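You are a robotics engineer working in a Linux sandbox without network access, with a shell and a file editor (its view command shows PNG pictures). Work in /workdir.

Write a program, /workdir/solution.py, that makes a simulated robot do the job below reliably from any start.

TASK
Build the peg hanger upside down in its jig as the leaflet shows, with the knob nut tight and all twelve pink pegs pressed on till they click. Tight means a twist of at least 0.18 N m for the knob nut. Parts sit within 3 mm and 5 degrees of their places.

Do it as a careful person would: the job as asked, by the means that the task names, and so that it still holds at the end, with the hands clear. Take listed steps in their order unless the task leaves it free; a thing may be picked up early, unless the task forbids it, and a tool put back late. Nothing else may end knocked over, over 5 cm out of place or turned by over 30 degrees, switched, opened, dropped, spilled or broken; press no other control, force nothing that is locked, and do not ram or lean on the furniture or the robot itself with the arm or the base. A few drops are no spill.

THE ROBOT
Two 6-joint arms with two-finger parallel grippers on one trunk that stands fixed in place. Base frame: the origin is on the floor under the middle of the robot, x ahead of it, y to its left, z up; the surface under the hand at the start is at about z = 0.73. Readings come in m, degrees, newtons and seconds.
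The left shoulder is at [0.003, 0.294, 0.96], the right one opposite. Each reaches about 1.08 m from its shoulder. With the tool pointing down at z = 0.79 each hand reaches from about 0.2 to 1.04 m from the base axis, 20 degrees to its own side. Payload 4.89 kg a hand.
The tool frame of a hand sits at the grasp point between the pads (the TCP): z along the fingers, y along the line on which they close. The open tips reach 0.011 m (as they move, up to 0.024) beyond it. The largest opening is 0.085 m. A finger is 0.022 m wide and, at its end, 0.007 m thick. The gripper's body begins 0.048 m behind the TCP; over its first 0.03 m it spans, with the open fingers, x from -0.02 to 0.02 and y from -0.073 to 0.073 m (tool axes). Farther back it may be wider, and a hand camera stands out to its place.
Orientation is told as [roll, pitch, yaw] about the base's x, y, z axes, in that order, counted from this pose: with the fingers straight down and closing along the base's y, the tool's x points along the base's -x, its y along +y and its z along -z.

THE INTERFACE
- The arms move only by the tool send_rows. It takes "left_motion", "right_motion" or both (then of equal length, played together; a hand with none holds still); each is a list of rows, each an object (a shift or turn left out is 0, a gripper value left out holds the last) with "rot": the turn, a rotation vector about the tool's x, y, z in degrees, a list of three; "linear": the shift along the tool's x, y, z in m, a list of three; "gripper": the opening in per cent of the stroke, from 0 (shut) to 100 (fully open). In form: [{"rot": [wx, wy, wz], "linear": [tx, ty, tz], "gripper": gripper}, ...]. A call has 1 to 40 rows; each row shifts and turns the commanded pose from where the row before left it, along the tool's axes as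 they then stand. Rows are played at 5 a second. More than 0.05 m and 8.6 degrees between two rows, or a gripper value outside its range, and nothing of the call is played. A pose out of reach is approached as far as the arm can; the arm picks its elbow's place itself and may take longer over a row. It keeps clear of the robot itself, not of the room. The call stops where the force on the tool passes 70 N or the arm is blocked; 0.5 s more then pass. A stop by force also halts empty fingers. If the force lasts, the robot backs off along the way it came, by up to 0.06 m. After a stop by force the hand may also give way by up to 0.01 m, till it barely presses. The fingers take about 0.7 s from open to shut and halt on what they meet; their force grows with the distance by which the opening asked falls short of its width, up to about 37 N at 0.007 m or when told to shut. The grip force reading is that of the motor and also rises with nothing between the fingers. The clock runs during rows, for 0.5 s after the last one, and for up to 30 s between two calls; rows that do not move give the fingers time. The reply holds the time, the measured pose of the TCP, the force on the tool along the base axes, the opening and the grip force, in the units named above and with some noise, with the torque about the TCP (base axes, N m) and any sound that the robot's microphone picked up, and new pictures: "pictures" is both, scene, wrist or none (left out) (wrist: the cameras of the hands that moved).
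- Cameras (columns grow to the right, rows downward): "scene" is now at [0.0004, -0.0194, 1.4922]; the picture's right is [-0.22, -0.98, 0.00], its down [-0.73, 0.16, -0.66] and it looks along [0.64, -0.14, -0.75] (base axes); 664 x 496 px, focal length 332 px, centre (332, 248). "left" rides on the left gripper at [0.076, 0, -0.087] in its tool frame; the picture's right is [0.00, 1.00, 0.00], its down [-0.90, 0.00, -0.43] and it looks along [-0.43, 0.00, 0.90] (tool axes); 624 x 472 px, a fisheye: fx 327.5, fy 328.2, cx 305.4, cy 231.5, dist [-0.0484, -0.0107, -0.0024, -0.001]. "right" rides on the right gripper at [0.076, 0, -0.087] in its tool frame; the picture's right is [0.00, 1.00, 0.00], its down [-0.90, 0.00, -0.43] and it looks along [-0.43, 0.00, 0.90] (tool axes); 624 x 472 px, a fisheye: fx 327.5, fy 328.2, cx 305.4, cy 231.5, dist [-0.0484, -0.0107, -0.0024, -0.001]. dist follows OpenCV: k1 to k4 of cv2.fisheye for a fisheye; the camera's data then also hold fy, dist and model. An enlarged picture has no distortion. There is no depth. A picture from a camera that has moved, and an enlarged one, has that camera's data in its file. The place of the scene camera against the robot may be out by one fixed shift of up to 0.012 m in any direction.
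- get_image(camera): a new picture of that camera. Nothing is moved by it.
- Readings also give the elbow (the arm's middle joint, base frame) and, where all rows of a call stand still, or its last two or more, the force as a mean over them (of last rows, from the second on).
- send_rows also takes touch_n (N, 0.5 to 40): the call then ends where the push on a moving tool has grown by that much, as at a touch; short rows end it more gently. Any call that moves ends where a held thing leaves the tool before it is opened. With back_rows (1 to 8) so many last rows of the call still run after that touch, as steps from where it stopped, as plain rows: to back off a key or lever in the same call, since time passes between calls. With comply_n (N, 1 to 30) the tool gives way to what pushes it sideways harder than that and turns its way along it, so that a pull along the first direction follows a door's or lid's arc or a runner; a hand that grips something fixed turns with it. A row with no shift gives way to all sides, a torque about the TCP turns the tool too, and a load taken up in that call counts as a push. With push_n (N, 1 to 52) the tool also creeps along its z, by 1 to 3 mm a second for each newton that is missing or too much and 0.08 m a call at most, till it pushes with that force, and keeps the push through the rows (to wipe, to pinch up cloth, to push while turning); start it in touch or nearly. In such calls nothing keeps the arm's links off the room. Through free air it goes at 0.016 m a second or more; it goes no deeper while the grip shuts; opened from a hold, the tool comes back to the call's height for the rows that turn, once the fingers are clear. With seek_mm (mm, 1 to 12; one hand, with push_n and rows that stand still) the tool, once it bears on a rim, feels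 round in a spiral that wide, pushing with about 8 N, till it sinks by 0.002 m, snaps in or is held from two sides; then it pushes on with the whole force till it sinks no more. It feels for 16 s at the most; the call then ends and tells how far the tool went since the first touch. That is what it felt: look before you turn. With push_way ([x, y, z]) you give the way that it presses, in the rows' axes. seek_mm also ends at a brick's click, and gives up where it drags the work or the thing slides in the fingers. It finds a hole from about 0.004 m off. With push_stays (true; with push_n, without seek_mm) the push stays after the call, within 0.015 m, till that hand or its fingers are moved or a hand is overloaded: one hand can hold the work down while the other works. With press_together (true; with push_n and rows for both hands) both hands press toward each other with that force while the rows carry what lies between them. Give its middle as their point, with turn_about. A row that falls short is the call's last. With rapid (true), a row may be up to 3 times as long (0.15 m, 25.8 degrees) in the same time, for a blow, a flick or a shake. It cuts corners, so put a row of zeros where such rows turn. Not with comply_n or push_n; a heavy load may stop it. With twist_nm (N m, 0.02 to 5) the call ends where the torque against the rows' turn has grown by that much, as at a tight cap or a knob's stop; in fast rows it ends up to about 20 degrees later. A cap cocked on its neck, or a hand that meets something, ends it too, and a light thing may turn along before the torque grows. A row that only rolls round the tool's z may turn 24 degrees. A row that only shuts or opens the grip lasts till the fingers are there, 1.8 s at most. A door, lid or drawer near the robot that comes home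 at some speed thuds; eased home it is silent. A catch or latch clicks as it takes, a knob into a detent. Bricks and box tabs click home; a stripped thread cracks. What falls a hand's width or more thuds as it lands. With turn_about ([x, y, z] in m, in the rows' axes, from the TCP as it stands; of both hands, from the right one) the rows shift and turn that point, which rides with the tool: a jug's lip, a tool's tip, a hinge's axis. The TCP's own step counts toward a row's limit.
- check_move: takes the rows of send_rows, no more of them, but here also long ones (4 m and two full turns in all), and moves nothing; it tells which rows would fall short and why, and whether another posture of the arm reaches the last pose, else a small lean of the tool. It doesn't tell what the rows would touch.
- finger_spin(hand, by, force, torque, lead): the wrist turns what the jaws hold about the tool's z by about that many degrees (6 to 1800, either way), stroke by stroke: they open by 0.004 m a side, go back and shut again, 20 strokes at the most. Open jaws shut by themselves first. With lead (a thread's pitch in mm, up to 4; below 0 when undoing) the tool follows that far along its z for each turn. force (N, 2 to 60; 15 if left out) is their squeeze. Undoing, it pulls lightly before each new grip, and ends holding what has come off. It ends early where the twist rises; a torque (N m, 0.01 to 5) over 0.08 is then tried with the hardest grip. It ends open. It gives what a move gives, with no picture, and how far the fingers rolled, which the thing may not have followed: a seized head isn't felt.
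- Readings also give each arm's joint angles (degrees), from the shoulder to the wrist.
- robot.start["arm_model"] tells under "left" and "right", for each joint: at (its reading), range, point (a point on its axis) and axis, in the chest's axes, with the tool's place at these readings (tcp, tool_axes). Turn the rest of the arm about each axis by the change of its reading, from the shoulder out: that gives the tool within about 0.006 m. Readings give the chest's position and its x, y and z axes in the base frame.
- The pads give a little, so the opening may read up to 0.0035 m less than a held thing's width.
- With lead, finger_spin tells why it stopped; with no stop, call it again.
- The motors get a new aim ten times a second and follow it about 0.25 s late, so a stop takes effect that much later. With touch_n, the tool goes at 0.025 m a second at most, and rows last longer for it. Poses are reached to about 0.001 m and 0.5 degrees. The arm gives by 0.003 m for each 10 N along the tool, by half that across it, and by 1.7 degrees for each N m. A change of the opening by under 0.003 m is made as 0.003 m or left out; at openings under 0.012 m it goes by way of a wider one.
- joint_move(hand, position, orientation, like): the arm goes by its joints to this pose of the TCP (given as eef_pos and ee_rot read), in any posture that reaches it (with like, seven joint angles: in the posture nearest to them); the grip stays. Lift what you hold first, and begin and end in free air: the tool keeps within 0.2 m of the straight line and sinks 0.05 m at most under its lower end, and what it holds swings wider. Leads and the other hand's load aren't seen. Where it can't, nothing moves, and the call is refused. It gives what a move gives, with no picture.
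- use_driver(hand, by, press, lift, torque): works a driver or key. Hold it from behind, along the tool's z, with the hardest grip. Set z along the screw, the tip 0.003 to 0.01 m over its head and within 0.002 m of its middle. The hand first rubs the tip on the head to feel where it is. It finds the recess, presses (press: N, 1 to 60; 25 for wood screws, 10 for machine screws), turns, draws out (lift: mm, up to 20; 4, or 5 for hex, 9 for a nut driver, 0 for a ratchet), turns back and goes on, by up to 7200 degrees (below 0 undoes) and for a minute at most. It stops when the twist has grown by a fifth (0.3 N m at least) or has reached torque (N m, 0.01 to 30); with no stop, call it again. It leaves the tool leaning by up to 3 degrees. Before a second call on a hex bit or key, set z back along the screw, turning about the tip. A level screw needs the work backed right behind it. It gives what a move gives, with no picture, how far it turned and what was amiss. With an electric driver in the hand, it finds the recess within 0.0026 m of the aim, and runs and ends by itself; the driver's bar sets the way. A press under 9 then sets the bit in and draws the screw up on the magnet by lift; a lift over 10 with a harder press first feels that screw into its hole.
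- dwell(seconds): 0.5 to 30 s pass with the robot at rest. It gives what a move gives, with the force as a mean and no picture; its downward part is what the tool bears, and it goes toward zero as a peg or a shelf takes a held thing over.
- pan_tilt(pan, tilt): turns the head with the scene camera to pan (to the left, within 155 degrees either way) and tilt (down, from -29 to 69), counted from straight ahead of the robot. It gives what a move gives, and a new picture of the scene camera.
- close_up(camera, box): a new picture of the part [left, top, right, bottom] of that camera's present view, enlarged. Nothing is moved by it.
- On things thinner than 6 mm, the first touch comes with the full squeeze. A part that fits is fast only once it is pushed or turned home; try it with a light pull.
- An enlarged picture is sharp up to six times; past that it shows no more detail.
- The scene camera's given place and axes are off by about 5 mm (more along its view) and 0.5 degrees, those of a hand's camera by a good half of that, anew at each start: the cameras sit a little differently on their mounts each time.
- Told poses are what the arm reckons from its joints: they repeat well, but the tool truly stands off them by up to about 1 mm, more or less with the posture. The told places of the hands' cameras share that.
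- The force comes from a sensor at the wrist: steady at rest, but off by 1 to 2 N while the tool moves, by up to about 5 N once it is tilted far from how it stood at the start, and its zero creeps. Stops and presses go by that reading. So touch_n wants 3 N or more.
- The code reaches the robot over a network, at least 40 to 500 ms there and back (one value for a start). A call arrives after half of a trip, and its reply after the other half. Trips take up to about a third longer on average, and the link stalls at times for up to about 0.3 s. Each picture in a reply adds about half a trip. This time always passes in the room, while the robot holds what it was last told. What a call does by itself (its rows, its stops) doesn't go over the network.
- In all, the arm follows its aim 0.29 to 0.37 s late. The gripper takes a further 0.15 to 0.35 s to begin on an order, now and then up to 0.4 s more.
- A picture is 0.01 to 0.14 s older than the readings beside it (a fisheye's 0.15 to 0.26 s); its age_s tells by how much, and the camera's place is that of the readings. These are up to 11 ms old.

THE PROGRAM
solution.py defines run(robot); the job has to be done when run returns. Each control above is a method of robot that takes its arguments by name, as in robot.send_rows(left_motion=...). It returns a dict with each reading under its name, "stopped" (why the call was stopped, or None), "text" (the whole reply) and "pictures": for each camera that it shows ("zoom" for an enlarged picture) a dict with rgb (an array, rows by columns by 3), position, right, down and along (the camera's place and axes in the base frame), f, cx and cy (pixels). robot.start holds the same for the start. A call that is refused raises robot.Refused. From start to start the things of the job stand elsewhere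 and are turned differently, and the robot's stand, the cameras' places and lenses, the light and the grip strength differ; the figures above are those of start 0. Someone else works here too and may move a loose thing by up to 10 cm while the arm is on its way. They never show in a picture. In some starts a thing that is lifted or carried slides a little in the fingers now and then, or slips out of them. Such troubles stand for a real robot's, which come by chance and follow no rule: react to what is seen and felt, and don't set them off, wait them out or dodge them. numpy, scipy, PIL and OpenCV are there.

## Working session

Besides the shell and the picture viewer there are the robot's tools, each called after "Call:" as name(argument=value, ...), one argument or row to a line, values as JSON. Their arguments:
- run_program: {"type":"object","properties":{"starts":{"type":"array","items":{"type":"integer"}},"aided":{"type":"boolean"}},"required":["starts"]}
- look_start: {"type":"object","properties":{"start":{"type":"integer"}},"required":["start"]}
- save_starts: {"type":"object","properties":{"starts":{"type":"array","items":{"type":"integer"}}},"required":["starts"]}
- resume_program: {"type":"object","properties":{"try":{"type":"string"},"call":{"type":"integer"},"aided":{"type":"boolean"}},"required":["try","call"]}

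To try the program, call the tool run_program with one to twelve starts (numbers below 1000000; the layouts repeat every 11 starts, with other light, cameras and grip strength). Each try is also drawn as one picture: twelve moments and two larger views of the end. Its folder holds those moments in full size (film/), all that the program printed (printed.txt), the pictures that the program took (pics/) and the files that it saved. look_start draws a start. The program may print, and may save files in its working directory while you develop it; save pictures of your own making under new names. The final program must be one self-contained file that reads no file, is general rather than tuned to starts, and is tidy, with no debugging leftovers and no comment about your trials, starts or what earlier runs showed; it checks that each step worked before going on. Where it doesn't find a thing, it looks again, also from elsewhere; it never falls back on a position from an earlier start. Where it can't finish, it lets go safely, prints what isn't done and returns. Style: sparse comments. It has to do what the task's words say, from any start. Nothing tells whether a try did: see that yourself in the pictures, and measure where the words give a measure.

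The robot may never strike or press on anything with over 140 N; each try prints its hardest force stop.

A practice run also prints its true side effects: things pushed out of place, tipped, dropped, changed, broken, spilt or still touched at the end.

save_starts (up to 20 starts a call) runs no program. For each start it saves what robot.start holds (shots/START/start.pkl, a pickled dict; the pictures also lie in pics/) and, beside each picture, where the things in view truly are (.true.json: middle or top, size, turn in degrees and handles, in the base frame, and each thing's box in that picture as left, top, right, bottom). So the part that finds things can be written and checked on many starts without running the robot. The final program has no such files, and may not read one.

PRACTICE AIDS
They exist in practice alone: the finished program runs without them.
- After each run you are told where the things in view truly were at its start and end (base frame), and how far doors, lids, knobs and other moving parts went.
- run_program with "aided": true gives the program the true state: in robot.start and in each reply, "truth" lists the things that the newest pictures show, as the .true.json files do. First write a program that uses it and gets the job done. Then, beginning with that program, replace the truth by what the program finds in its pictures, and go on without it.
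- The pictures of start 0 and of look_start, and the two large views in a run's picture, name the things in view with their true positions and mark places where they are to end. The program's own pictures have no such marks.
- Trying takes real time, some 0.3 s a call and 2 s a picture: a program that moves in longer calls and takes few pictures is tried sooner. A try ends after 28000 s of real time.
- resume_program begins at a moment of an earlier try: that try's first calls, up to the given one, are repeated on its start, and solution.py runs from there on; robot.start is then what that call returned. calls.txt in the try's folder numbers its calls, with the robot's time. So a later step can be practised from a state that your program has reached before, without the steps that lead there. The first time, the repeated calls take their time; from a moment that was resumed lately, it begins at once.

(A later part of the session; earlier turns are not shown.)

```bash
cd /workdir; cat src/f_job.py
```

```text
# The job

LEANS = (0, 10, -10, 20, -20, 30, -30, 38, -38, 46, -46, 54, -54, 62, -62)
RELEASE = 5 * MM
THINKING_TIME, TRIES_PER_PART = 25, 16
NUT_TWIST, THREAD_PITCH, NUT_TRAVEL = 0.3, 1.25, 7.5 * MM


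class Grasp:
    def __init__(self, hand, part, pose, width, cost):
        self.hand, self.part, self.pose, self.width, self.cost = hand, part, pose, width, cost
        self.held = inv(pose) @ part.pose
        self.opening = self.exit = self.seat = self.target = None


def lean_of(pose):
    return 180 - tilt(pose)


def turned_ways(kind, pose):
    return [pose @ turn(Z, yaw) for yaw in range(0, 360, kind.period if kind.period > 60 else 30)]


class Job(Bench):
    tight, deadline, intent = False, np.inf, None

    def grasps(self, hand, part):
        kind = part.shape
        ledge = apply(part.pose, kind.corners)[:, 2].min() + kind.ledge
        for (point, way, width, cost), side in product(kind.holds, (1, -1)):
            closing = part.pose[:3, :3] @ way * side
            if abs(closing[2]) > 0.7:
                continue
            level = tool_pose(apply(part.pose, point), bearing(closing) - 90, swing(closing * (1, 1, 0), closing))
            pads = np.vstack([solid.corners for solid in gripper(width).solids[:2]])
            floor = max(ledge, level[2, 3] - 4 * MM) if tilt(part.pose) > 45 else ledge
            for lean in LEANS:
                pose = level @ turn(Y, lean) @ shift(0, 0, kind.depth - tip_reach(width))
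                pose = raised(pose, max(0, floor - apply(pose, pads)[:, 2].min()))
                _, roll, _, able = hand.posture(pose)
                if able and not hand.failed_at(pose):
                    hole_unseen = kind is ARM and side < 0
                    yield Grasp(hand, part, pose, width, cost + lean_of(pose) + 8 * hole_unseen
                                + 0.01 * abs(roll) + 40 * (hand is not self.hands_for(part.centre)[0]))

    def find_exit(self, grasp, but=None):
        """Finds an opening and a clear way in and out for the grasp: straight up, or first out to one side."""
        hand, part, others = grasp.hand, grasp.part, self.things(but or grasp.part)
        asides = [distance * unit(way * (1, 1, 0)) for distance in (0.025, 0.06, 0.1)
                  for way in (self.from_hub(part.centre), -grasp.pose[:3, 2])]
        for opening in (grasp.width + 18 * MM, grasp.width + 8 * MM):
            fingers, load = gripper(opening).skin, apply(grasp.held, part.shape.skin)
            if not self.clear(hand, [raised(grasp.pose, 3 * MM)], fingers, others + [part], 3 * MM):
                continue
            untouched = [thing for thing in others if not collides(part.skin, [thing], 0)]
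            for aside, rise in product([0 * Z] + asides, (0.022, 0.009)):
                corners = [grasp.pose, raised(grasp.pose, rise), shift(aside) @ raised(grasp.pose, rise)]
                way = hand.route([*corners, raised(corners[-1], 0.12)], 0.012)
                if (self.clear(hand, way, fingers, others, 3 * MM) and self.clear(hand, way, fingers, [part], MM)
                        and self.clear(hand, way, load, untouched, 0)):
                    grasp.opening, grasp.exit = opening, corners[1:]
                    return True
        return False

    def placings(self, hand, held, width, targets, most_lean, but=None):
        """Those of the targets (cost, pose, seat) that the hand can set the held part into, the cheapest first."""
        options, roll, things = [], hand.posture(hand.aim)[1], self.things(but)
        pegs = [seat for seat in self.seats if seat.filled and seat.shape is PEG]
        tools = np.reshape([pose for _, pose, _ in targets], (-1, 4, 4)) @ inv(held)
        for k in np.flatnonzero(angle_between(tools[:, :3, 2], -Z) <= most_lean):
            (cost, pose, _), tool = targets[k], tools[k]
            unseen = hidden(pose[None, :3, 3] + 0.012 * Z, (tool @ hand.mount)[:3, 3] + 0.02 * Z, pegs)[0]
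            options.append((cost + lean_of(tool) + 0.03 * abs(hand.posture(tool)[1] - roll) + 20 * unseen, k))
        fingers = gripper(width + 2 * RELEASE).skin
        for _, k in sorted(options)[:150]:
            way = [raised(tools[k], height * MM) for height in (3, 20, 40, 70)]
            if not hand.failed_at(tools[k]) and self.clear(hand, way, fingers, things, 3 * MM):
                yield targets[k][1:]

    def seat_targets(self, seats, part):
        """Far seats come first, so that later parts are not carried across filled ones."""
        strays = [other for other in self.loose if other is not part]
        return [(-60 * norm(seat.centre - part.centre), pose, seat) for seat in seats
                if not collides(seat.skin, strays, 2 * MM) for pose in turned_ways(seat.shape, seat.target)]

    def crowded(self, points, margin, but=None):
        return collides(points, [thing for thing in self.things(but) if thing.shape is not TOP], margin)

    def spot_targets(self, kind, rest, place, but=None):
        """Ways to put the part down on a free stretch of the bench, where it is easier to take."""
        spots = [spot for spot in self.spots if norm(self.from_hub(spot)) > JIG_RADIUS + 0.085]
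        poses = [laid(kind, way, spot, yaw)
                 for spot, way, yaw in product(spots, turned_ways(kind, rest), range(0, 360, 30))]
        drops = (6, 13) if kind.topples and tilt(rest) else (0,)
        return [(100 * norm(pose[:3, 3] - place) + 10 * drop, raised(pose, drop * MM), None) for pose in poses
                if not self.crowded(apply(pose, kind.skin), 22 * MM, but) for drop in drops]

    def moves(self, parts, seats, aims, but=None):
        """Grasps, each with a target; an aim is a way to rest (None for a seat) and the most that the tool leans."""
        kind = seats[0].shape
        grasps = [grasp for part in parts for hand in self.hands for grasp in self.grasps(hand, part)]
        grasps.sort(key=lambda grasp: grasp.cost + 30 * norm(self.from_hub(grasp.part.centre)))
        has_exit = lru_cache(None)(self.find_exit)

        @lru_cache(None)
        def targets(part, aim):
            rest = aims[aim][0]
            if rest is None:
                return self.seat_targets(seats, part)
            return self.spot_targets(kind, rest, part.centre, but or part)

        for aim, (rest, most_lean) in enumerate(aims):
            ups = np.array([way[2, :3] for way in turned_ways(kind, np.eye(4) if rest is None else rest)])
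            for grasp in grasps:
                lean = max(lean_of(grasp.pose), angle_between(ups, -grasp.held[2, :3]).min())
                if lean <= most_lean and process_time() < self.deadline and has_exit(grasp, but):
                    ends = self.placings(grasp.hand, grasp.held, grasp.width, targets(grasp.part, aim), most_lean,
                                         but or grasp.part)
                    for grasp.target, grasp.seat in islice(ends, 30):
                        yield grasp

    def hemmed_in(self, part, but=None):
        grasps = (grasp for hand in self.hands for grasp in self.grasps(hand, part) if lean_of(grasp.pose) < 16)
        return not any(self.find_exit(grasp, but) for grasp in grasps)

    def touches(self, part):
        """Poses that set shut finger tips on top of the part, the most upright first."""
        pads = np.vstack([solid.corners for solid in gripper(0).solids[:2]])
        outer = max((apply(part.pose, hold[0]) for hold in part.shape.holds), key=lambda at: norm(self.from_hub(at)))
        points = [part.centre + share * (outer - part.centre) for share in (0, 0.5, 0.85)]
        for lean, hand, point, aside, yaw in product((0, 15, 30, 45, 55, 62, 67), self.hands_for(part.centre), points,
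                                                     (0, 20, -20, 40, -40, 60, -60), (0, 180)):
            under = part.skin[norm((part.skin - point)[:, :2]) < 0.011]
            top = under[:, 2].max() - 6 * MM * (part.shape is ARM and np.ptp(under[:, 2]) > 0.0165)
            outward = bearing(self.from_hub(point)) + aside
            pose = tool_pose(0 * Z, outward + yaw, lean * heading(outward + 90))
            corners = apply(pose, pads)
            lowest = corners[corners[:, 2] < corners[:, 2].min() + MM].mean(0)
            yield Grasp(hand, part, shift(np.array([*point[:2], top]) - lowest) @ pose, 0, lean)

    def drags(self, part):
        """Ways to draw a hemmed-in part to where it can be gripped."""
        if not self.hemmed_in(part):
            return
        others, fingers = self.things(part), gripper(0).skin
        ways = sorted(map(heading, bearing(self.frame[:, 0]) + np.arange(0, 360, 15)),
                      key=lambda way: -way @ self.from_hub(part.centre))
        pulls = [shift(distance * way) for distance, way in product((0.05, 0.08, 0.12, 0.16), ways)]

        @lru_cache(None)
        def frees(k):
            swept = [part.skin + share * pulls[k][:3, 3] + 3 * MM * Z for share in np.linspace(0.1, 1.1, 11)]
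            short = Thing(part.shape, shift(0.8 * pulls[k][:3, 3]) @ part.pose)
            on_bench = swept[-1][:, 0].min() >= min(self.front, part.skin[:, 0].min())
            return on_bench and not collides(np.vstack(swept), others, 0) and not self.hemmed_in(short, part)

        for grasp in self.touches(part):
            hand, over = grasp.hand, raised(grasp.pose, 7 * MM)
            if not hand.failed_at(grasp.pose) and self.clear(hand, [over, grasp.pose], fingers, others, 2 * MM):
                for pull in (pull for k, pull in enumerate(pulls) if frees(k)):
                    way = hand.path(over, pull @ over, 0.012)
                    way += [raised(pose, -7 * MM) for pose in way] + [raised(way[-1], z) for z in (0.02, 0.05, 0.1)]
                    if self.clear(hand, way, fingers, others, 2 * MM):
                        grasp.opening, grasp.exit, grasp.target = 0, [over, pull @ over], pull @ part.pose
                        yield grasp

    def plan(self, parts, seats, gentle_only=False):
        """A move that takes a part to a seat, or else sets it upright, or else lets the next move do so."""
        kind = seats[0].shape
        seating = [(None, 32)]
        righting, steep = ([(rest, lean) for rest in kind.rests[:1] + kind.topples] for lean in (51, 64))

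        def shifts(*leans):
            aims = [(rest, lean) for lean in leans for rest in kind.rests if 89 < tilt(rest) < 91]
            for grasp in self.moves(parts, seats, aims):
                if any(self.moves([Thing(kind, grasp.target)], seats, righting, grasp.part)):
                    yield grasp

        in_the_open = [part for part in parts if not self.crowded(part.skin, 15 * MM, part)]
        gentle = [self.moves(parts, seats, seating), self.moves(in_the_open, seats, righting), shifts(21, 39)]
        bold = [self.moves(parts, seats, righting), *map(self.drags, parts), shifts(51),
                self.moves(parts, seats, steep + [(None, 56)]), shifts(64)]
        for options in gentle if gentle_only else gentle + bold:
            self.deadline = process_time() + THINKING_TIME
            self.intent, self.deadline = next(options, None), np.inf
            if self.intent:
                return self.intent
        self.last_place = parts[0].centre
        raise Setback(f'no way was found to take the {kind.name}')

    def study(self, part):
        """Looks closely, from several sides, at a part that may lie in any way."""
        kind, covered = part.shape, hidden(part.skin, part.centre + Z, self.jig[:1]).any()
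        views = [hand.zoom(part.skin, 20 * MM) for hand in self.circle(part.centre, LOW if covered else CLOSE)]
        if not views:
            return SURE
        place = np.array([*part.centre[:2], part.skin[:, 2].min()])
        length = np.linalg.svd((part.skin - part.centre)[:, :2], full_matrices=False)[2][0]
        score, part.pose = self.likeliest(kind, [part.pose] + ways_to_lie(kind, place, bearing(length)), views,
                                          10 * MM, part)
        return score

    def glance(self, hand, part):
        """Checks from where the hand is that the part is still there, and sharpens its pose."""
        kind, view, screens = part.shape, hand.zoom(part.skin), self.screens(part)
        if view.shows(part.skin, screens).mean() < 0.3:
            return SURE
        standing = tilt(part.pose) < 1
        guesses = [part.pose @ turn(Z, yaw) for yaw in {0, standing * kind.period / 2}]
        score, part.pose = best_fit(kind, guesses, [view], FLAT, 7 * MM, screens)
        return score

    def confirm(self, part, score):
        self.last_place = part.centre
        if score < SURE:
            self.loose.remove(part)
            raise Setback(f'the {part.shape.name} is not where it was')

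    def choose(self, seats):
        """Parts that have fallen over or onto the jig come first, if they can be taken yet."""
        parts = self.stock(seats[0].shape) or self.search(seats[0].shape)
        for part in parts:
            on_jig = part.centre[2] > self.hub.centre[2]
            if on_jig or tilt(part.pose) > 3:
                self.confirm(part, self.study(part))
                with suppress(Setback):
                    return self.plan([part], seats, gentle_only=not on_jig)
        return self.plan(parts, seats)

    def approach(self, seats):
        """Brings a hand over the next part, and returns the grasp once a fresh picture bears it out."""
        grasp = self.choose(seats)
        for _ in range(3):
            self.travel(grasp.hand, raised(grasp.exit[1], 0.04), grasp.opening)
            self.confirm(grasp.part, self.glance(grasp.hand, grasp.part))
            former, grasp = grasp, self.plan([grasp.part], seats)
            if grasp.hand is former.hand and alike(former.exit[1], grasp.exit[1], 0.01, 20):
                return grasp
        self.travel(grasp.hand, raised(grasp.exit[1], 0.04), grasp.opening)
        return grasp

    def seize(self, grasp):
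        hand, kind = grasp.hand, grasp.part.shape
        hand.move(raised(grasp.exit[1], 0.03), opening=grasp.opening)
        hand.move(*grasp.exit[::-1], grasp.pose, step=0.01, touch_n=6)
        if norm((hand.pose - grasp.pose)[:3, 3]) < 4 * MM:
            hand.grip(0)
        if abs(hand.width - grasp.width) > 3.5 * MM:
            hand.grip(grasp.opening)
            hand.move(*grasp.exit, step=0.01)
            raise Setback(f'the {kind.name} was not gripped')
        # The pads centre the part and square it up.
        held = inv(hand.pose) @ grasp.part.pose
        held = turn(swing(held[:3, :3] @ grasp.held[1, :3], Y)) @ held
        held[1, 3] = grasp.held[1, 3]
        hand.load, hand.load_width = Thing(kind, held), hand.width

    def inspect_load(self, hand, view):
        """Measures how the part sits in the fingers now; it may have slid or swung between the pads."""
        kind, screens = hand.load.shape, self.screens()
        pads = hand.pose @ shift(0, 0, tip_reach(hand.width) - kind.depth)
        held, axes = inv(pads) @ hand.pose @ hand.load.pose, turn(Z, bearing(hand.pose[:, 1]) - 90)

        def search(drops, swings, slack, reach):
            guesses = [raised(pads @ turn(Y, angle) @ held, -drop * MM) for drop, angle in product(drops, swings)]
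            return best_fit(kind, guesses, [view], slack, reach, screens, edge_support,
                            axes=axes, pivot=inv(held)[:3, 3])

        score, pose = search((0, 1.3, 2.6, 4, 5.5), (0, -2.5, 2.5), (0.7, 0.4, 2, 0.3, 2, 0.5), 0)
        if score < CERTAIN:
            wider = search(range(-3, 16, 3), range(-18, 19, 6), (2, 0.5, 3, 0.5, 4, 10 if kind is NUT else 1), 3 * MM)
            if wider[0] > max(score, SURE) + 0.1:
                score, pose = wider
        if score < 0.7 * SURE:
            raise Setback(f'the {kind.name} was not recognised in the fingers')
        hand.load.pose = inv(hand.pose) @ pose

    def line_up(self, hand, seat, turned):
        """Holds the part just over its seat, and returns the tool's pose with the part seated."""
        kind = seat.shape
        self.travel(hand, raised(seat.target @ turned @ inv(hand.load.pose), kind.entry + 0.016))
        self.last_place = seat.centre
        near = seat.base.skin[norm(seat.base.skin - seat.centre) < 0.06]
        view = hand.zoom(np.vstack([apply(hand.pose, hand.load.skin), near]))
        self.inspect_load(hand, view)
        target = seat.target
        if kind is PEG:
            screens = self.screens(seat.base) + [Thing(kind, hand.pose @ hand.load.pose)]
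            target = fit(ARM, seat.base.pose, [view], (0.6, 0.6, 0.1, 0.01, 0.01, 0.2), 0, screens) @ seat.offset
        goal = target @ turned @ inv(hand.load.pose)
        if not self.clear(hand, [raised(goal, 3 * MM)], gripper(hand.width).skin, self.things(), 0):
            raise Setback(f'the {kind.name} has slid too far in the fingers')
        return goal

    def insert(self, hand, seat, target):
        kind, turned = seat.shape, inv(seat.target) @ target
        for attempt in range(4):
            goal, hand.sounds = self.line_up(hand, seat, turned), ''

            def gap():
                return hand.pose[2, 3] - goal[2, 3]

            hand.move(raised(goal, kind.entry + 0.008), step=0.004)
            hand.move(raised(goal, -4 * MM), step=0.002, touch_n=5)
            if kind is PEG:
                if gap() < kind.entry + 7 * MM and self.snap_on(hand, 32 + 6 * attempt):
                    return
            else:
                if gap() > 3 * MM:
                    hand.press(8, seek_mm=3)
                if gap() < max(3 * MM, 0.45 * kind.entry) and norm((hand.pose - goal)[:2, 3]) < 4 * MM:
                    return
            hand.move(raised(hand.aim, kind.entry + 0.01), step=0.005)
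        raise Setback(f'the {kind.name} did not go on')

    def snap_on(self, hand, force):
        hand.press(force)
        if not hand.heard_snap():
            hand.press(48, seek_mm=3)
        return hand.heard_snap()

    def release(self, hand):
        top, finger_below = apply(hand.pose, hand.load.skin)[:, 2].max(), abs(hand.aim[2, 1]) > 0.3
        hand.grip(hand.width + (0.8 if finger_below else 2) * RELEASE)
        hand.settle()
        if finger_below:
            hand.move(shift(-0.035 * unit(hand.aim[:3, 2] * (1, 1, 0.25))) @ hand.aim, step=0.003)
        hand.move(raised(hand.aim, max(top + 0.02 - hand.body.skin[:, 2].min(), 0.05)), step=0.02, rest=2)

    def examine(self, hand, seat):
        """The pose of the part at a seat, looked at from elsewhere too if need be; None if it is not there."""
        kind, screens, points = seat.shape, self.screens(seat), apply(seat.target, seat.shape.skin)
        if kind is PEG:
            guesses = [seat.target @ turn(Y, angle) for angle in range(-14, 15, 2)] + [raised(seat.target, kind.entry)]
            slack = (0.8, 0.8, 0.5, 4, 3, 3)
        else:
            guesses, slack = [seat.target @ turn(Z, yaw) for yaw in {0, 30 * (kind is NUT)}], (2, 2, 2, 2, 2, 10)
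        views = [hand.zoom(points)]
        for angle in (70, -70, None):
            score, pose = best_fit(kind, guesses, views, slack, 3 * MM, screens, axes=seat.target, pivot=0 * Z)
            if angle is None or (score > SURE + 0.1 and seat.accepts(pose)):
                return pose if score > 0.8 * SURE else None
            eye = seat.centre + 0.1 * heading(bearing(self.from_hub(seat.centre)) + angle) + 0.19 * Z
            if self.aim_camera(hand, eye, seat.centre):
                views.append(hand.zoom(points))

    def straighten(self, hand, seat):
        """Rights a peg that sits askew and presses it home."""
        target = seat.target
        grasps = sorted(self.grasps(hand, seat), key=lambda grasp: grasp.cost)
        grasp = next(filter(self.find_exit, grasps), None)
        if grasp:
            self.travel(hand, raised(grasp.exit[1], 0.04), grasp.opening)
            self.seize(grasp)
            hand.move(target @ inv(seat.pose) @ hand.pose, step=0.002, touch_n=15)
            hand.press(35)
            self.release(hand)

    def verify(self, hand, seat):
        for _ in range(4):
            pose = self.examine(hand, seat)
            if pose is not None and seat.accepts(pose):
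                return seat.note(pose)
            if pose is None or seat.shape is not PEG:
                seat.filled = False
                raise Setback(f'the {seat.shape.name} does not sit in its place')
            seat.pose = pose
            self.straighten(hand, seat)
        raise Stuck('a peg stays askew')

    def set_down(self, hand, target):
        kind = hand.load.shape
        self.travel(hand, raised(target @ inv(hand.load.pose), 0.018))
        self.last_place = target[:3, 3]
        with suppress(Setback):
            self.inspect_load(hand, hand.zoom(apply(hand.pose, hand.load.skin)))
        goal = target @ inv(hand.load.pose)
        drop = apply(target, kind.corners)[:, 2].min() - self.frame[2, 3]
        hand.move(raised(goal, 0.01), raised(goal, -0.015 - drop), step=0.003, touch_n=4)
        self.loose.append(Thing(kind, raised(target, -drop)))
        self.release(hand)

    def put_aside(self, hand):
        """Sets down whatever the hand holds, on a free stretch of the bench."""
        kind = hand.load.shape
        for rest in kind.rests:
            targets = self.spot_targets(kind, rest, hand.pose[:3, 3])
            for target, _ in self.placings(hand, hand.load.pose, hand.width, targets, 64):
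                return self.set_down(hand, target)
        raise Stuck(f'there is no room to put the {kind.name} down')

    def drag(self, grasp):
        hand, part = grasp.hand, grasp.part
        hand.move(raised(grasp.exit[1], 0.03), opening=0)
        hand.move(*grasp.exit[::-1], raised(grasp.pose, -5 * MM), step=0.005, touch_n=4)
        off = (hand.pose - grasp.pose)[:3, 3]
        if norm(off[:2]) < 4 * MM and -3 * MM < off[2] < 8 * MM:
            pull = grasp.target @ inv(part.pose)
            hand.press(8, [hand.aim] * 3 + hand.path(hand.aim, pull @ hand.aim, 0.005))
            part.pose = grasp.target
        hand.move(raised(hand.aim, max(grasp.exit[0][2, 3] - hand.aim[2, 3], 3 * MM)), grasp.exit[1],
                  raised(grasp.exit[1], 0.04), step=0.008)
        self.confirm(part, self.study(part))

    def fit_part(self, seats):
        grasp = self.approach(seats)
        if not grasp.width:
            return self.drag(grasp)
        hand, seat = grasp.hand, grasp.seat
        self.loose.remove(grasp.part)
        self.seize(grasp)
        hand.move(*grasp.exit, step=0.012)
        if seat is None:
            return self.set_down(hand, grasp.target)
        self.insert(hand, seat, grasp.target)
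        seat.filled = True
        self.release(hand)
        self.verify(hand, seat)

    def audit(self, seats):
        hand = self.busy or self.right
        self.aim_camera(hand, self.hub.centre + (-0.03, 0, 0.33), self.hub.centre)
        for seat in seats:
            self.last_place = seat.centre
            self.verify(hand, seat)

    def let_go(self, hand):
        if hand.load:
            self.put_aside(hand)
        elif hand.read('gripper_force') > 10:
            hand.grip(hand.width + 2 * RELEASE)

    def recover(self, seats):
        """Frees the hand and finds the lost part, which may have fallen right into its seat."""
        hand = self.busy or self.right
        self.let_go(hand)
        here = hand.pose[:3, 3]
        for seat in seats:
            if not seat.filled and norm((seat.centre - here)[:2]) < 0.02:
                seat.filled = True
                with suppress(Setback):
                    return self.verify(hand, seat)
                seat.filled = False
        for place in (here, self.last_place):
            self.survey(np.array([*place[:2], self.frame[2, 3]]))
            if self.missing(seats[0].shape) <= 0:
                return

    def note_failure(self):
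        """A move that has failed twice is not planned again."""
        grasp, self.intent = self.intent, None
        if grasp:
            grasp.hand.failures += [grasp.pose] + [grasp.target @ inv(grasp.held)] * (not grasp.seat)

    def fill(self, seats, earlier=()):
        """Fills the seats, then looks them over once more, together with some earlier ones."""
        troubled, tries = False, Counter()
        while max(tries.values(), default=0) < TRIES_PER_PART:
            tries[sum(seat.filled for seat in self.seats)] += 1
            try:
                if troubled:
                    self.recover(seats)
                troubled = False
                empty = [seat for seat in [*earlier, *seats] if not seat.filled]
                if not empty:
                    return self.audit([*earlier, *seats])
                self.fit_part(empty)
                self.intent = None
            except Setback as setback:
                print(f'Trying again: {setback}.')
                self.note_failure()
                troubled = not troubled or bool(self.busy and self.busy.load)
        raise Stuck(f'too many tries with the {seats[0].shape.name} failed')

    def tighten(self, seat):
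        hand, turned = self.busy or self.right, 0
        self.let_go(hand)
        home = tool_pose(apply(seat.target, (3.5 * MM + tip_reach(0.033)) * Z))
        for _ in range(6):
            if norm((hand.aim - home)[:3, 3]) > 0.02:
                self.travel(hand, raised(home, 0.04), 0.05)
            hand.move(raised(home, max(NUT_TRAVEL - turned / 360 * THREAD_PITCH * MM, MM)), step=0.01, opening=0.05)
            turned += hand.spin(by=1440, lead=THREAD_PITCH, torque=0.8 * NUT_TWIST)
            if hand.reply['stopped'] and self.nip_up(hand, home):
                pose = self.examine(hand, seat)
                if pose is not None and seat.accepts(pose):
                    self.tight = True
                    return seat.note(pose)
        raise Setback('the knob nut did not come tight')

    def nip_up(self, hand, home):
        """Turns the nut on by small steps; true once it bears the full twist at rest."""
        grip = raised(home, max(hand.aim[2, 3] - home[2, 3], 0))
        hand.move(grip, opening=0.05, rest=2)
        slack, twist = hand.read('torque')[2], 0.0
        hand.grip(0)
        for angle in range(4, 100, 4):
            hand.move(grip @ turn(Z, angle), rest=3)
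            twist = hand.read('torque')[2] - slack
            if twist > NUT_TWIST:
                break
        hand.grip(0.05)
        hand.settle()
        hand.move(raised(hand.aim, 0.05), rest=2)
        return twist > 0.75 * NUT_TWIST

    def prepare(self):
        self.find_jig()
        persist(self.park, self.left)
        hub = persist(self.calibrate, self.right)
        self.lay_out(hub)
        self.end = min(bench_end(View(self.right.lens), self.frame), self.end + 0.02)
        self.lay_out(hub)
        arms = [Seat(ARM, self.hub, turn(Z, angle) @ shift(0.085, 0, 0)) for angle in range(0, 360, 60)]
        self.seats = [*arms, Seat(COVER, self.hub, shift(0, 0, 0.012)),
                      Seat(NUT, self.hub, shift(0, 0, 0.029 + NUT_TRAVEL)),
                      *(Seat(PEG, arm, shift(x, 0, 0.012)) for x in (0.003, 0.053) for arm in arms)]
        persist(self.survey, apply(self.frame, (0.02, -0.27, 0)))
        self.left.offset = (hub - persist(self.calibrate, self.left))[:3, 3]
        self.left.aim = shift(self.left.offset) @ self.left.aim
        self.last_place = apply(self.frame, (0.02, 0.27, 0))
        persist(self.survey, self.last_place)
        self.take_stock()

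    def build(self):
        self.prepare()
        arms, (cover, nut), inner, outer = self.seats[:6], self.seats[6:8], self.seats[8:14], self.seats[14:]
        self.fill(arms)
        self.fill([cover])
        self.fill([nut])
        nut.offset = raised(nut.offset, -NUT_TRAVEL)
        persist(self.tighten, nut)
        self.fill(inner)
        self.fill(outer, inner)

    def left_to_do(self):
        empty = Counter(seat.shape.name for seat in self.seats if not (seat.filled and seat.accepts(seat.pose)))
        steps = [f'fit {count} x {name}' for name, count in empty.items()] + ['tighten the knob nut'] * (not self.tight)
        return (', '.join(steps) or 'check the pegs') if self.seats else 'everything'

    def stand_clear(self):
        if self.busy:
            self.let_go(self.busy)
            self.park(self.busy)


def persist(step, *arguments):
    for _ in range(2):
        try:
            return step(*arguments)
        except Setback as setback:
            print(f'Trying again: {setback}.')
    return step(*arguments)


def run(robot):
    job = Job(robot)
    try:
        job.build()
        print('The hanger is built.')
    except (Stuck, Setback) as trouble:
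        print(f'Not finished: {trouble}. Left to do: {job.left_to_do()}.')
    try:
        persist(job.stand_clear)
    except (Stuck, Setback) as trouble:
        print(f'The hands are not clear: {trouble}.')
```

```bash
cd /workdir; cat src/e_bench.py
```

```text
# The bench: what stands where, and how the hands get about on it

FLAT, FREE = (15, 15, 0.6, 0.3, 0.3, 20), (20, 20, 10, 10, 10, 25)
SURE, CERTAIN, SIGHT = 0.55, 0.72, 0.27
# How a camera goes round a place: its distance to the side, its height, and the angle between its views.
HIGH, CLOSE, LOW = (0.1, 0.33, 110), (0.1, 0.19, 75), (0.2, 0.15, 35)


class Seat(Thing):
    """A part's place on the hanger. Once it is filled, its pose is that of the part as seen."""

    def __init__(self, kind, base, offset):
        super().__init__(kind, base.pose @ offset)
        self.base, self.offset, self.filled = base, offset, False

    @property
    def target(self):
        return self.base.pose @ self.offset

    def accepts(self, pose):
        off, middle = inv(self.target) @ pose, self.shape.centre
        angle = norm(rotvec(off)) if self.shape.period > 60 else tilt(off)
        return norm(apply(off, middle) - middle) < 2.5 * MM and angle < 3.5

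    def note(self, pose):
        self.pose = upright((*pose[:2, 3], self.target[2, 3]), bearing(pose[:, 0]))


class Bench:
    def __init__(self, robot):
        self.robot = robot
        self.left, self.right = self.hands = [Hand(robot, 'left'), Hand(robot, 'right')]
        self.jig, self.bounds, self.rack, self.loose, self.seats, self.spots = [], [], [], [], [], []
        self.hub = self.frame = self.leaflet = self.busy = self.last_place = None
        self.end = self.front = np.inf

    def things(self, but=None):
        parts = self.loose + [seat for seat in self.seats if seat.filled]
        return self.jig + self.bounds + self.rack + [part for part in parts if part is not but]

    def lay_out(self, hub):
        self.hub = Thing(HUB, hub)
        self.frame = upright(hub[:3, 3] - JIG_HEIGHT * Z, wrap(bearing(hub[:, 0]) - 30, 60))
        self.jig = [Thing(DISC, hub), Thing(FITTINGS, hub), Thing(LEGS, self.frame),
                    *(Thing(GUIDES, hub @ turn(Z, angle)) for angle in range(0, 360, 60))]
        self.bounds = [Thing(TOP, self.frame), Thing(NEIGHBOUR, self.frame),
                       Thing(WALL, self.frame @ shift(0, -min(self.end, 0.75), 0)),
                       Thing(EASEL, shift(hub[:3, 3]) @ self.leaflet)]

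    def screens(self, but=None):
        return [thing for thing in self.things(but)
                if thing.shape is not FITTINGS and thing not in self.bounds + self.rack]

    def from_hub(self, place):
        return (place - self.hub.pose[:3, 3]) * (1, 1, 0)

    def hands_for(self, place):
        return self.hands if self.from_hub(place)[1] > 0 else self.hands[::-1]

    def parking(self, side):
        return tool_pose((0.42, 0.4 * side, self.frame[2, 3] + 0.4))

    def reaches(self, hand, pose):
        """Whether the arm gets there clear of the parked arm and, from the wrist up, of all things."""
        other = self.right if hand is self.left else self.left
        limbs, parked = hand.limbs(pose), other.limbs(self.parking(other.side))
        return (limbs is not None and norm(limbs[:, None] - parked).min() > 2.2 * LIMB_ROOM
                and not collides(limbs[norm(limbs - pose[:3, 3]) > 0.2], self.things(), LIMB_ROOM))

    def clear(self, hand, poses, points, things, margin):
        return (not any(collides(apply(pose, points), things, margin) for pose in poses)
                and all(self.reaches(hand, pose) for pose in poses))

    def find_way(self, hand, goal, opening=None):
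        """The corners of a way up, across at the lowest height that is clear, and down to the goal."""
        points = np.vstack([gripper(hand.width).skin, hand.load.skin if hand.load else gripper(opening or 0).skin])
        start, things = hand.aim, self.things()
        low, high = sorted((start[2, 3], goal[2, 3]))
        heights = np.r_[np.arange(high, high + 0.26, 0.012), np.arange(high, low, -0.03)]
        places = self.hub.centre, self.hub.centre + 0.2 * hand.side * Y
        detours = [[], *([tool_pose(place, yaw)] for place in places for yaw in (0, 90, -90))]
        for margin, detour, height in product((10 * MM, 2 * MM), detours, heights):
            corners = [raised(pose, max(height - pose[2, 3], 0)) for pose in (start, *detour, goal)]
            legs = hand.route(corners, 0.015)
            if self.clear(hand, legs[::-4] + legs, points, things, margin):
                return [*corners, goal]

    def travel(self, hand, goal, opening=None):
        if self.busy not in (hand, None):
            self.park(self.busy)
        self.busy, way = hand, self.find_way(hand, goal, opening)
        if not way:
            raise Setback(f'the {hand.name} hand has no clear way')
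        return hand.move(*way, opening=opening, rest=2)

    def park(self, hand):
        self.busy = hand
        self.travel(hand, self.parking(hand.side))
        self.busy = None

    def aim_camera(self, hand, eye, target, yaw=None):
        """Brings the hand's camera to the eye, or as near as it can, with the target in view."""
        wanted = lean_and_yaw(hand.aim)[1] if yaw is None else yaw
        options = []
        for pull, extra in product((0, 0.04, 0.08, 0.14), range(-180, 180, 30)):
            place = eye - pull * unit(self.from_hub(eye)) + pull * Z / 2
            lean = swing((tool_pose(place, wanted + extra) @ turn(Y, -10))[:3, 2], target - place)
            lean = unit(lean) * max(norm(lean) - 8, 0)
            pose = tool_pose(place, wanted + extra, lean) @ shift(-hand.mount[:3, 3])
            options.append((norm(lean) + 0.3 * abs(extra) + 600 * pull, pose))
        for _, pose in sorted(options, key=lambda option: option[0]):
            if self.clear(hand, [pose], gripper(hand.width).skin, self.things(), 20 * MM) and self.find_way(hand, pose):
                return self.travel(hand, pose)
        return False

    def circle(self, place, stance):
        """Yields the nearer hand each time that its camera has come to another side of the place."""
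        (distance, height, spread), hand = stance, self.hands_for(place)[0]
        for angle in bearing(self.from_hub(place)) + np.array([-spread, 0, spread]):
            eye = place + distance * heading(angle) + height * Z
            if self.aim_camera(hand, eye, place, -90 * hand.side if stance is HIGH else None):
                yield hand

    def find_jig(self):
        reply, level = self.robot.start, 0.73 + JIG_HEIGHT
        for pan, head_tilt in ((None, None), (0, 55), (-35, 50), (35, 50), (0, 35)):
            if pan is not None:
                reply = self.robot.pan_tilt(pan=pan, tilt=head_tilt)
            wide = View(reply['pictures']['scene'])
            for place in jig_places(wide, level):
                view = close_up(self.robot, 'scene', wide, place[None], 0.12)
                guesses = [upright(place, yaw) for yaw in (0, 15, 30, 45)]
                score, hub = best_fit(HUB, guesses, [view], FLAT, 14 * MM)
                guess = leaflet_place(wide, shift(place - JIG_HEIGHT * Z))
                likeness, leaflet = best_fit(LEAFLET, [guess], [wide], (15, 15, 0.1, 0.01, 0.3, 20), 14 * MM,
                                             [Thing(DISC, hub), self.left.body, self.right.body], pivot=0 * Z)
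                if score > SURE and likeness > 0.6 * SURE:
                    self.leaflet = upright(leaflet[:3, 3] - hub[:3, 3], bearing(leaflet[:, 0]))
                    self.lay_out(hub)
                    self.end = min(bench_end(wide, self.frame), bench_end(View(self.right.lens), self.frame))
                    return self.lay_out(hub)
        raise Stuck('the jig was not found')

    def sight_hub(self, hand, hub, yaws=(0,), margin=15 * MM):
        view = hand.zoom(apply(hub, HUB.corners), margin)
        guesses = [hub @ turn(Z, yaw) for yaw in yaws]
        score, seen = best_fit(HUB, guesses, [view], (25, 25, 12, 1, 1, 20), margin)
        if score < SURE:
            raise Setback('the hub was not recognised')
        return seen

    def calibrate(self, hand):
        """Finds the hub by sight and touch, and with it how the camera sits on the hand."""
        place = self.hub.pose[:3, 3]
        self.travel(hand, tool_pose(place + 0.2 * Z), opening=0)
        seen = self.sight_hub(hand, self.hub.pose, (0, 20, -20), 40 * MM)
        sightings = [(hand.pose, inv(hand.pose @ hand.mount) @ seen)]
        hub = upright(seen[:3, 3], bearing(seen[:, 0]))
        board = tool_pose(apply(hub, 0.095 * heading(-30)))
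        hand.move(raised(board, tip_reach(0) + 0.03))
        if hand.move(board, step=0.003, touch_n=5):
            raise Setback('the jig was not felt')
        hub[2, 3] = hand.pose[2, 3] - tip_reach(0)
        hand.move(raised(hand.aim, 0.06), opening=0.085)
        for offset, yaw in (((0.03, 0.06, 0.09), 0), ((0.03, -0.06, 0.09), 0),
                            (0.08 * Z, 115 * hand.side), (0.08 * Z, -115 * hand.side)):
            hand.move(tool_pose(hub[:3, 3] + offset, yaw), rest=2)
            sightings.append((hand.pose, inv(hand.pose @ hand.mount) @ self.sight_hub(hand, hub)))
        mount, hub, error = solve_mount(hand.mount, hub, sightings)
        if error > 0.6 * MM:
            raise Setback('the views of the hub disagree')
        hand.mount = mount
        return hub

    def level_of(self, view, pixels):
        """Where a patch of pixels lies: on the jig if it covers that, else on the bench."""
        points = view.on_level(pixels, self.hub.pose[2, 3] + 0.008)
        if norm(self.from_hub(points.mean(0))) > JIG_RADIUS:
            points = view.on_level(pixels, self.frame[2, 3] + 0.008)
        return points

    def within_reach(self, place):
        x, y, z = apply(inv(self.frame), place)
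        return abs(x) < 0.36 and -self.end < y < WORK_REACH and 0 < z < JIG_HEIGHT + 0.06

    def stock(self, kind):
        return [part for part in self.loose if part.shape is kind]

    def missing(self, kind):
        return sum(seat.shape is kind and not seat.filled for seat in self.seats) - len(self.stock(kind))

    def witnesses(self, part, views):
        screens = self.screens(part)
        return [view for view in views if view.shows(part.skin, screens).mean() > 0.35
                and norm((view.eye - part.centre)[:2]) < SIGHT + 0.05]

    def admit(self, kind, fits, least, views):
        for score, pose in sorted(fits, key=lambda pair: -pair[0]):
            part = Thing(kind, pose)
            core = (part.skin + 2 * part.centre) / 3
            if (score > least and self.missing(kind) > 0 and self.within_reach(part.centre)
                    and len(self.witnesses(part, views)) > 1
                    and not collides(core, self.screens() + self.bounds[-1:], 0)):
                self.loose.append(part)

    def standing_fits(self, views, spot):
        span = np.arange(-0.22, 0.22, 2 * MM)
        feet = standing_pegs(views, grid(span, span, 0) + (*spot[:2], self.frame[2, 3]), self.jig[:1])
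        return [best_fit(PEG, [upright(foot + 6 * MM * Z, yaw) for yaw in (90, 45, 0, -45)], views,
                         (5, 5, 6, 0.03, 0.03, 20), 5 * MM, self.screens()) for foot in feet]

    def lying_fits(self, views, kind, spot):
        found = []
        for view in views:
            known = [thing for thing in self.things() + [self.hub] if thing.shape.colour == kind.colour]
            for pixels in blobs(view, kind.colour, known):
                points = self.level_of(view, pixels)
                place = points.mean(0) - 0.008 * Z
                spread, axes = np.linalg.eigh(np.cov(points[:, :2].T))
                fresh = all(score < 0.8 or norm(apply(pose, kind.centre) - points.mean(0)) > 0.01
                            for score, pose in found)
                if (fresh and self.within_reach(points.mean(0)) and norm((place - spot)[:2]) < SIGHT
                        and 0.22 < np.sqrt(spread[1]) / kind.radius < 0.8):
                    along = np.append(axes[:, 1], 0)
                    unseen = kind.radius - np.ptp(points @ along) / 2
                    guesses = [pose for slide in ((0, unseen, -unseen) if unseen > 8 * MM else (0,))
                               for pose in ways_to_lie(kind, place + slide * along, bearing(along))]
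                    found.append(self.likeliest(kind, guesses, views, 14 * MM))
        return found

    def likeliest(self, kind, guesses, views, reach, but=None):
        """The best of the guesses. In doubt, a part rests on the bench or on the jig, and stands upright."""
        def judge(shape, pose, *seen):
            gaps = apply(pose, shape.corners)[:, 2].min() - self.frame[2, 3] - np.array([0, JIG_HEIGHT])
            return agreement(shape, pose, *seen) - np.interp(abs(gaps).min(), (MM, 4 * MM), (0, 0.08))

        screens = self.screens(but)
        score, pose = best_fit(kind, guesses, views, FREE, reach, screens, judge)
        standing = [guess for guess in guesses if tilt(guess) < 1]
        level = best_fit(kind, standing, views, FLAT, reach, screens, judge) if standing else (0, pose)
        return level if level[0] > score - 0.04 else (score, pose)

    def survey(self, spot, stance=HIGH):
        """Looks at a stretch of the bench and brings the list of loose parts up to date."""
        views = [hand.look() for hand in self.circle(spot, stance)]
        for part in list(self.loose):
            near = self.witnesses(part, views)
            if near and max(agreement(part.shape, part.pose, [view], self.screens(part)) for view in near) < 0.8 * SURE:
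                self.loose.remove(part)
        standing = self.standing_fits(views, spot) if self.missing(PEG) > 0 else []
        self.admit(PEG, standing, CERTAIN, views)
        for kind in (ARM, COVER, NUT, PEG):
            if self.missing(kind) > 0:
                self.admit(kind, self.lying_fits(views, kind, spot) + standing * (kind is PEG), SURE, views)

    def search(self, kind):
        """Looks all round the jig, from above and then from low down, till a part of that kind turns up."""
        for (stance, distance), angle in product(((HIGH, 0.25), (LOW, 0.13), (CLOSE, 0.28)),
                                                 (45, 90, 140, 180, -140, -90, -45)):
            self.survey(apply(self.frame, distance * heading(angle) * (0.75, 1, 0)), stance)
            if self.stock(kind):
                return self.stock(kind)
        raise Stuck(f'no {kind.name} was found')

    def take_stock(self):
        """Notes the rack under the standing pegs, and the other parts' places as room to put things down."""
        top = self.frame[2, 3]
        feet = np.array([part.pose[:3, 3] for part in self.loose if part.shape is PEG and tilt(part.pose) < 5
                         and part.pose[2, 3] > top + 5 * MM])
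        if len(feet) > 2:
            feet[:, 2] = np.median(feet[:, 2])
            board = [foot / MM + corner for foot in apply(inv(self.frame), feet)
                     for corner in product((-20, 20), (-20, 20), (-20, 0))]
            self.rack = [Thing(Shape(Solid(board)), self.frame), *(Thing(STUD, shift(foot)) for foot in feet)]
        self.spots = [np.array([*part.centre[:2], top]) for part in self.loose if part.shape is not PEG]
        self.front = min(thing.skin[:, 0].min() for thing in self.loose + self.jig)
```

```bash
cd /workdir; cat src/a_math.py src/b_shapes.py
```

```text
"""Builds the peg hanger in its jig: six arms, the cover, the knob nut, the inner pegs, the outer pegs."""
from collections import Counter
from contextlib import suppress
from functools import cached_property, lru_cache
from itertools import islice, product
from time import process_time

import cv2
import numpy as np
from scipy import ndimage
from scipy.optimize import least_squares
from scipy.spatial import ConvexHull
from scipy.spatial.transform import Rotation

MM = 0.001
X, Y, Z = np.eye(3)
DOWN = np.diag([-1.0, 1.0, -1.0, 1.0])


class Setback(Exception):
    """A step did not work; it may be tried again."""


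class Stuck(Exception):
    """The job cannot be finished."""


# Poses are 4 x 4 matrices, lengths metres, angles degrees.

def shift(x, y=None, z=None):
    T = np.eye(4)
    T[:3, 3] = x if y is None else (x, y, z)
    return T


def turn(axis, degrees=1.0):
    T = np.eye(4)
    T[:3, :3] = cv2.Rodrigues(np.radians(np.asarray(axis, float) * degrees))[0]
    return T


def raised(T, height):
    return shift(0, 0, height) @ T


def inv(T):
    return np.linalg.inv(T)


def apply(T, points):
    return np.asarray(points, float) @ T[:3, :3].T + T[:3, 3]


def norm(v):
    return np.linalg.norm(v, axis=-1)


def unit(v):
    return v / np.maximum(norm(v), 1e-12)[..., None]


def rotvec(T):
    return Rotation.from_matrix(T[:3, :3]).as_rotvec(degrees=True)


def alike(A, B, distance, angle):
    return norm((A - B)[:3, 3]) < distance and norm(rotvec(inv(A) @ B)) < angle


def wrap(angle, period=360.0):
    return (angle + period / 2) % period - period / 2


def bearing(v):
    return np.degrees(np.arctan2(v[1], v[0]))


def heading(angle):
    return turn(Z, angle)[:3, 0]


def angle_between(a, b):
    return np.degrees(np.arccos(np.clip(unit(a) @ unit(b), -1, 1)))


def swing(a, b):
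    """The rotation vector of the least turn from direction a to direction b."""
    return unit(np.cross(a, b)) * angle_between(a, b)


def tilt(T):
    return angle_between(T[:3, 2], Z)


def upright(place, yaw=0.0):
    return shift(place) @ turn(Z, yaw)


def tool_pose(place, yaw=0.0, lean=(0, 0, 0)):
    return shift(place) @ turn(lean) @ turn(Z, yaw) @ DOWN


def lean_and_yaw(T):
    lean = swing(-Z, T[:3, 2])
    return lean, bearing(-(turn(-lean) @ T)[:, 0])


# Shapes are given in millimetres.

class Solid:
    """The convex hull of some points."""

    def __init__(self, points):
        self.hull = ConvexHull(np.asarray(points, float) * MM)
        self.corners = self.hull.points[self.hull.vertices]
        self.planes = np.unique(self.hull.equations.round(7), axis=0)
        self.low, self.high = self.corners.min(0), self.corners.max(0)

    def heights(self, points):
        return points @ self.planes[:, :3].T + self.planes[:, 3]

    def touches(self, points, margin):
        near = points[((points > self.low - margin) & (points < self.high + margin)).all(1)]
        return bool((self.heights(near) < margin).all(1).any())

    def hides(self, points, eye, margin, start=0.0):
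        here, there = self.heights(points) - margin, self.heights(eye) - margin
        crossing = here / (here - there + 1e-15)
        enter = np.where(there < here, crossing, start).max(1, initial=start)
        return (enter < np.where(there >= here, crossing, 1).min(1, initial=1)) & (there > 0).any()

    def skin(self, spacing):
        points = [self.corners]
        for a, b, c in self.hull.points[self.hull.simplices]:
            count = int(1.5 * max(norm(a - b), norm(b - c), norm(c - a)) / spacing) + 1
            i, j = np.triu_indices(count + 1)
            points.append(a + (np.outer(j - i, b - a) + np.outer(i, c - a)) / count)
        points = np.vstack(points)
        return points[np.unique(np.round(points / spacing), axis=0, return_index=True)[1]]

    def edges(self):
        """Samples of the edges: point, direction and the normals of the two faces."""
        normals = self.hull.equations[:, :3]
        for i, neighbours in enumerate(self.hull.neighbors):
            for j in neighbours[(neighbours > i) & (normals[neighbours] @ normals[i] < 0.9999)]:
                a, b = self.hull.points[np.intersect1d(self.hull.simplices[i], self.hull.simplices[j])]
                count = max(1, round(norm(b - a) / (1.5 * MM)))
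                for s in (np.arange(count) + 0.5) / count:
                    yield a + s * (b - a), unit(b - a), normals[i], normals[j]


def lathe(*profile, x=0, y=0, sides=24):
    return Solid([heading(360 * k / sides) * radius + (x, y, z) for radius, z in profile for k in range(sides)])


def loft(*profile):
    return Solid([corner for x, y, z in profile for corner in product((-x, x), (-y, y), [z])])


def box(xs, ys, zs):
    return Solid(list(product(xs, ys, zs)))


def rim(radius, x, z, normal):
    return [((heading(a) * radius + (x, 0, z)) * MM, heading(a + 90), normal, normal) for a in range(0, 360, 12)]


class Shape:
    def __init__(self, *solids, rims=(), colour=None):
        self.solids, self.rims, self.colour = solids, rims, colour
        self.corners = np.vstack([solid.corners for solid in solids])
        self.centre = (self.corners.min(0) + self.corners.max(0)) / 2
        self.radius = norm(self.corners - self.centre).max()

    @cached_property
    def skin(self):
        return np.vstack([solid.skin(np.clip(norm(solid.high - solid.low) / 9, 5 * MM, 10 * MM))
                          for solid in self.solids])

    @cached_property
    def edges(self):
        return np.array([edge for solid in self.solids for edge in solid.edges()] + list(self.rims)).swapaxes(0, 1)

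    def seen_edges(self, eye):
        """Points of the edges seen from the eye, their outward normals, and which lie on the outline."""
        points, along, first, second = self.edges
        facing = [((eye - points) * normal).sum(1) > 0 for normal in (first, second)]
        flatness = (first * second).sum(1)
        outline = facing[0] != facing[1]
        seen = np.flatnonzero(outline | (facing[0] & ((flatness < 0.6) | (flatness == 1))))
        for solid in self.solids:
            seen = seen[~solid.hides(points[seen], eye, -0.05 * MM)]
            outline[seen] &= ~solid.hides(points[seen], eye, -0.05 * MM, start=-1)
        normals = unit(np.cross(along[seen], eye - points[seen]))
        normals *= np.where((normals * (first + second)[seen]).sum(1) < 0, -1, 1)[:, None]
        return points[seen], normals, outline[seen]


class Kind(Shape):
    """A kind of part. Its origin is the middle of its underside.

    holds: grip points, each with the closing direction, the width and a cost
    depth: how far the finger tips reach past a grip point
    rests: turns that lay it on its other sides
    topples: turns from which it falls upright
    period: the turn about z after which it looks the same
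    entry: how far it slides onto its pin
    ledge: the height that the finger tips stay above
    """

    def __init__(self, name, *solids, holds, depth, rests, period, entry, topples=(), ledge=1.3, **looks):
        super().__init__(*solids, **looks)
        self.name, self.period = name, period
        self.depth, self.entry, self.ledge = depth * MM, entry * MM, ledge * MM
        self.holds = [(np.multiply(point, MM), way, width * MM, cost) for point, way, width, cost in holds]
        self.rests, self.topples = [np.eye(4), *map(turn, rests)], list(map(turn, topples))


ARM = Kind('arm', loft((63.8, 6.8, 0), (65, 8, 1.2), (65, 8, 10.8), (63.8, 6.8, 12)),
           *(lathe((2.5, 12), (2.5, 16.5), (1.5, 18), x=x, sides=12) for x in (3, 53)),
           rims=rim(3.4, -57, 12, Z) + rim(3.4, -57, 0, -Z), colour='blue',
           holds=[((x, 0, 5), Y, 16, abs(x) / 2) for x in (0, -18, 18, -36, 36, -54, 54)]
           + [((x, y, 6), Z, 12, abs(x) / 2) for x in (-15, 22, -40) for y in (-6, 6)]
           + [((-15, 0, 6), unit(Y + side * Z), 18, 40) for side in (1, -1)],
           depth=4, rests=[90 * X, -90 * X, 132 * X, -132 * X], topples=[40 * X, -40 * X], period=360, entry=11)
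COVER = Kind('cover', lathe((46, 0), (46, 3.5), sides=72), lathe((16, 3.5), (16, 17), sides=36),
             rims=rim(4.5, 0, 17, Z) + rim(4.5, 0, 0, -Z), colour='white',
             holds=[(10 * Z, heading(way), 31, 0) for way in range(0, 180, 15)],
             depth=5, rests=[180 * X], period=0, entry=29, ledge=5.5)
NUT = Kind('knob nut', lathe((16.8, 4), (16.8, 16), sides=6), lathe((11, 0), (11, 4)),
           rims=rim(4.2, 0, 16, Z) + rim(4.2, 0, 0, -Z), colour='blue',
           holds=[(z * Z, heading(way), 33.5, z) for way in range(0, 180, 30) for z in (7, 12)],
           depth=5, rests=[90 * X, 90 * Y, 180 * X], period=60, entry=4.5)
PEG = Kind('peg', loft((8, 6, 9.5), (8, 6, 28), (7.6, 6, 36), (6.3, 6, 48), (5, 6, 55), (2.9, 6, 62)),
           lathe((7, 0), (7, 7), (4.5, 11)), colour='pink',
           rims=rim(2.8, 0, 0, -Z) + [(np.array([0, y, 62]) * MM, Y, Z, Z) for y in range(-4, 5)],
           holds=[(36 * Z, Y, 12, 0), (48 * Z, Y, 12, 10), (24 * Z, X, 16, 25), (34 * Z, X, 16, 30),
                  (20 * Z, Y, 12, 40), (60 * Z, Y, 12, 50), (6 * Z, Y, 14, 50), (8 * Z, X, 16, 50)],
           depth=18, rests=[90 * X, 90 * Y], period=180, entry=6)
HUB = Shape(Solid([heading(a) * 48.5 + z * Z for a in range(30, 360, 60) for z in (0, -0.05)]), colour='white')

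JIG_HEIGHT, JIG_RADIUS, WORK_REACH = 0.08, 0.156, 0.43
DISC = Shape(lathe((156, -11), (156, 0), sides=48))
FITTINGS = Shape(lathe((44, 0), (44, 7), (31, 11), sides=12), lathe((4, 0), (4, 41), sides=8))
GUIDES = Shape(box((108, 120), (8.5, 14), (0, 10)), box((108, 120), (-14, -8.5), (0, 10)))
LEGS = Shape(*(lathe((12, 0), (12, 70), x=x, y=y, sides=8) for x, y, _ in (128 * heading(a) for a in (60, 180, 300))))
STUD = Shape(lathe((2.5, 0), (2.5, 6), sides=8))
TOP = Shape(box((-300, 700), (-1500, 1500), (-100, 0)))
WALL = Shape(box((-1000, 700), (-200, 0), (-100, 1500)))
NEIGHBOUR = Shape(Solid([(x, y, z) for y, z in ((410, 0), (480, 110), (900, 110), (900, 0)) for x in (-300, 500)]))
LEAFLET = Shape(Solid([(x, y, z) for x, z in ((0, 4), (143, 273), (144, 273), (1, 4)) for y in (-210, 210)]),
                colour='white')
EASEL = Shape(Solid([(x, y, z) for x, z in ((-8, 0), (125, 282), (200, 282), (200, 0)) for y in (-218, 218)]))


def tip_reach(opening):
    return np.sqrt(0.0575 ** 2 - (opening / 2 - 0.0055) ** 2) - 0.033


def gripper(opening):
    return gripper_shape(round(opening / MM))


@lru_cache(None)
def gripper_shape(millimetres):
    half, tip = millimetres / 2, tip_reach(millimetres * MM) / MM
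    pad = [(x, y, z) for x, z in ((8.5, 0), (11, -2.5), (11, -37.5)) for y in (0, 7.5)]
    back = [(7.5, 7, -5), (7.5, 13, -6), (14, 31, -49), (14, 27, -56), (14, 2, -50), (11, 1, -38)]
    links = [(20, half + 3, tip - 42), (20, half + 13, tip - 42), (14, half + 31, tip - 50),
             (14, 63 + half / 5, -62 - half / 2), (20, 38, -90), (20, 8, -78)]
    finger = [np.add(pad, (0, half, tip)), np.add(back, (0, half, tip)), np.array(links)]
    return Shape(*(Solid(np.vstack([piece * (1, side, 1), piece * (-1, side, 1)]))
                   for piece in finger for side in (1, -1)),
                 loft((16, 14, -48), (21, 42, -80), (21, 42, -100)), lathe((39, -87), (42, -200), sides=12),
                 Solid([(x, y, z) for x, z in ((60, -94), (90, -80), (104, -108), (30, -145), (30, -115))
                        for y in (-22, 22)]),
                 box((-57, -28), (-21, 21), (-125, -73)))


class Thing:
    def __init__(self, shape, pose):
        self.shape, self.pose = shape, pose

    @property
    def centre(self):
        return apply(self.pose, self.shape.centre)

    @property
    def skin(self):
        return apply(self.pose, self.shape.skin)

    def local(self, points):
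        return (points - self.pose[:3, 3]) @ self.pose[:3, :3]

    def touches(self, points, margin):
        local = self.local(points)
        return any(solid.touches(local, margin) for solid in self.shape.solids)


def collides(points, things, margin):
    low, high = points.min(0), points.max(0)
    return any(norm(np.clip(thing.centre, low, high) - thing.centre) < thing.shape.radius + margin
               and thing.touches(points, margin) for thing in things)


def hidden(points, eye, things, margin=0.7 * MM):
    result, rays = np.zeros(len(points), bool), unit(points - eye)
    for thing in things:
        near = norm(np.cross(rays, thing.centre - eye)) < thing.shape.radius + margin
        for solid in thing.shape.solids if near.any() else ():
            result[near] |= solid.hides(thing.local(points[near]), thing.local(eye), margin, start=0.015)
    return result
```

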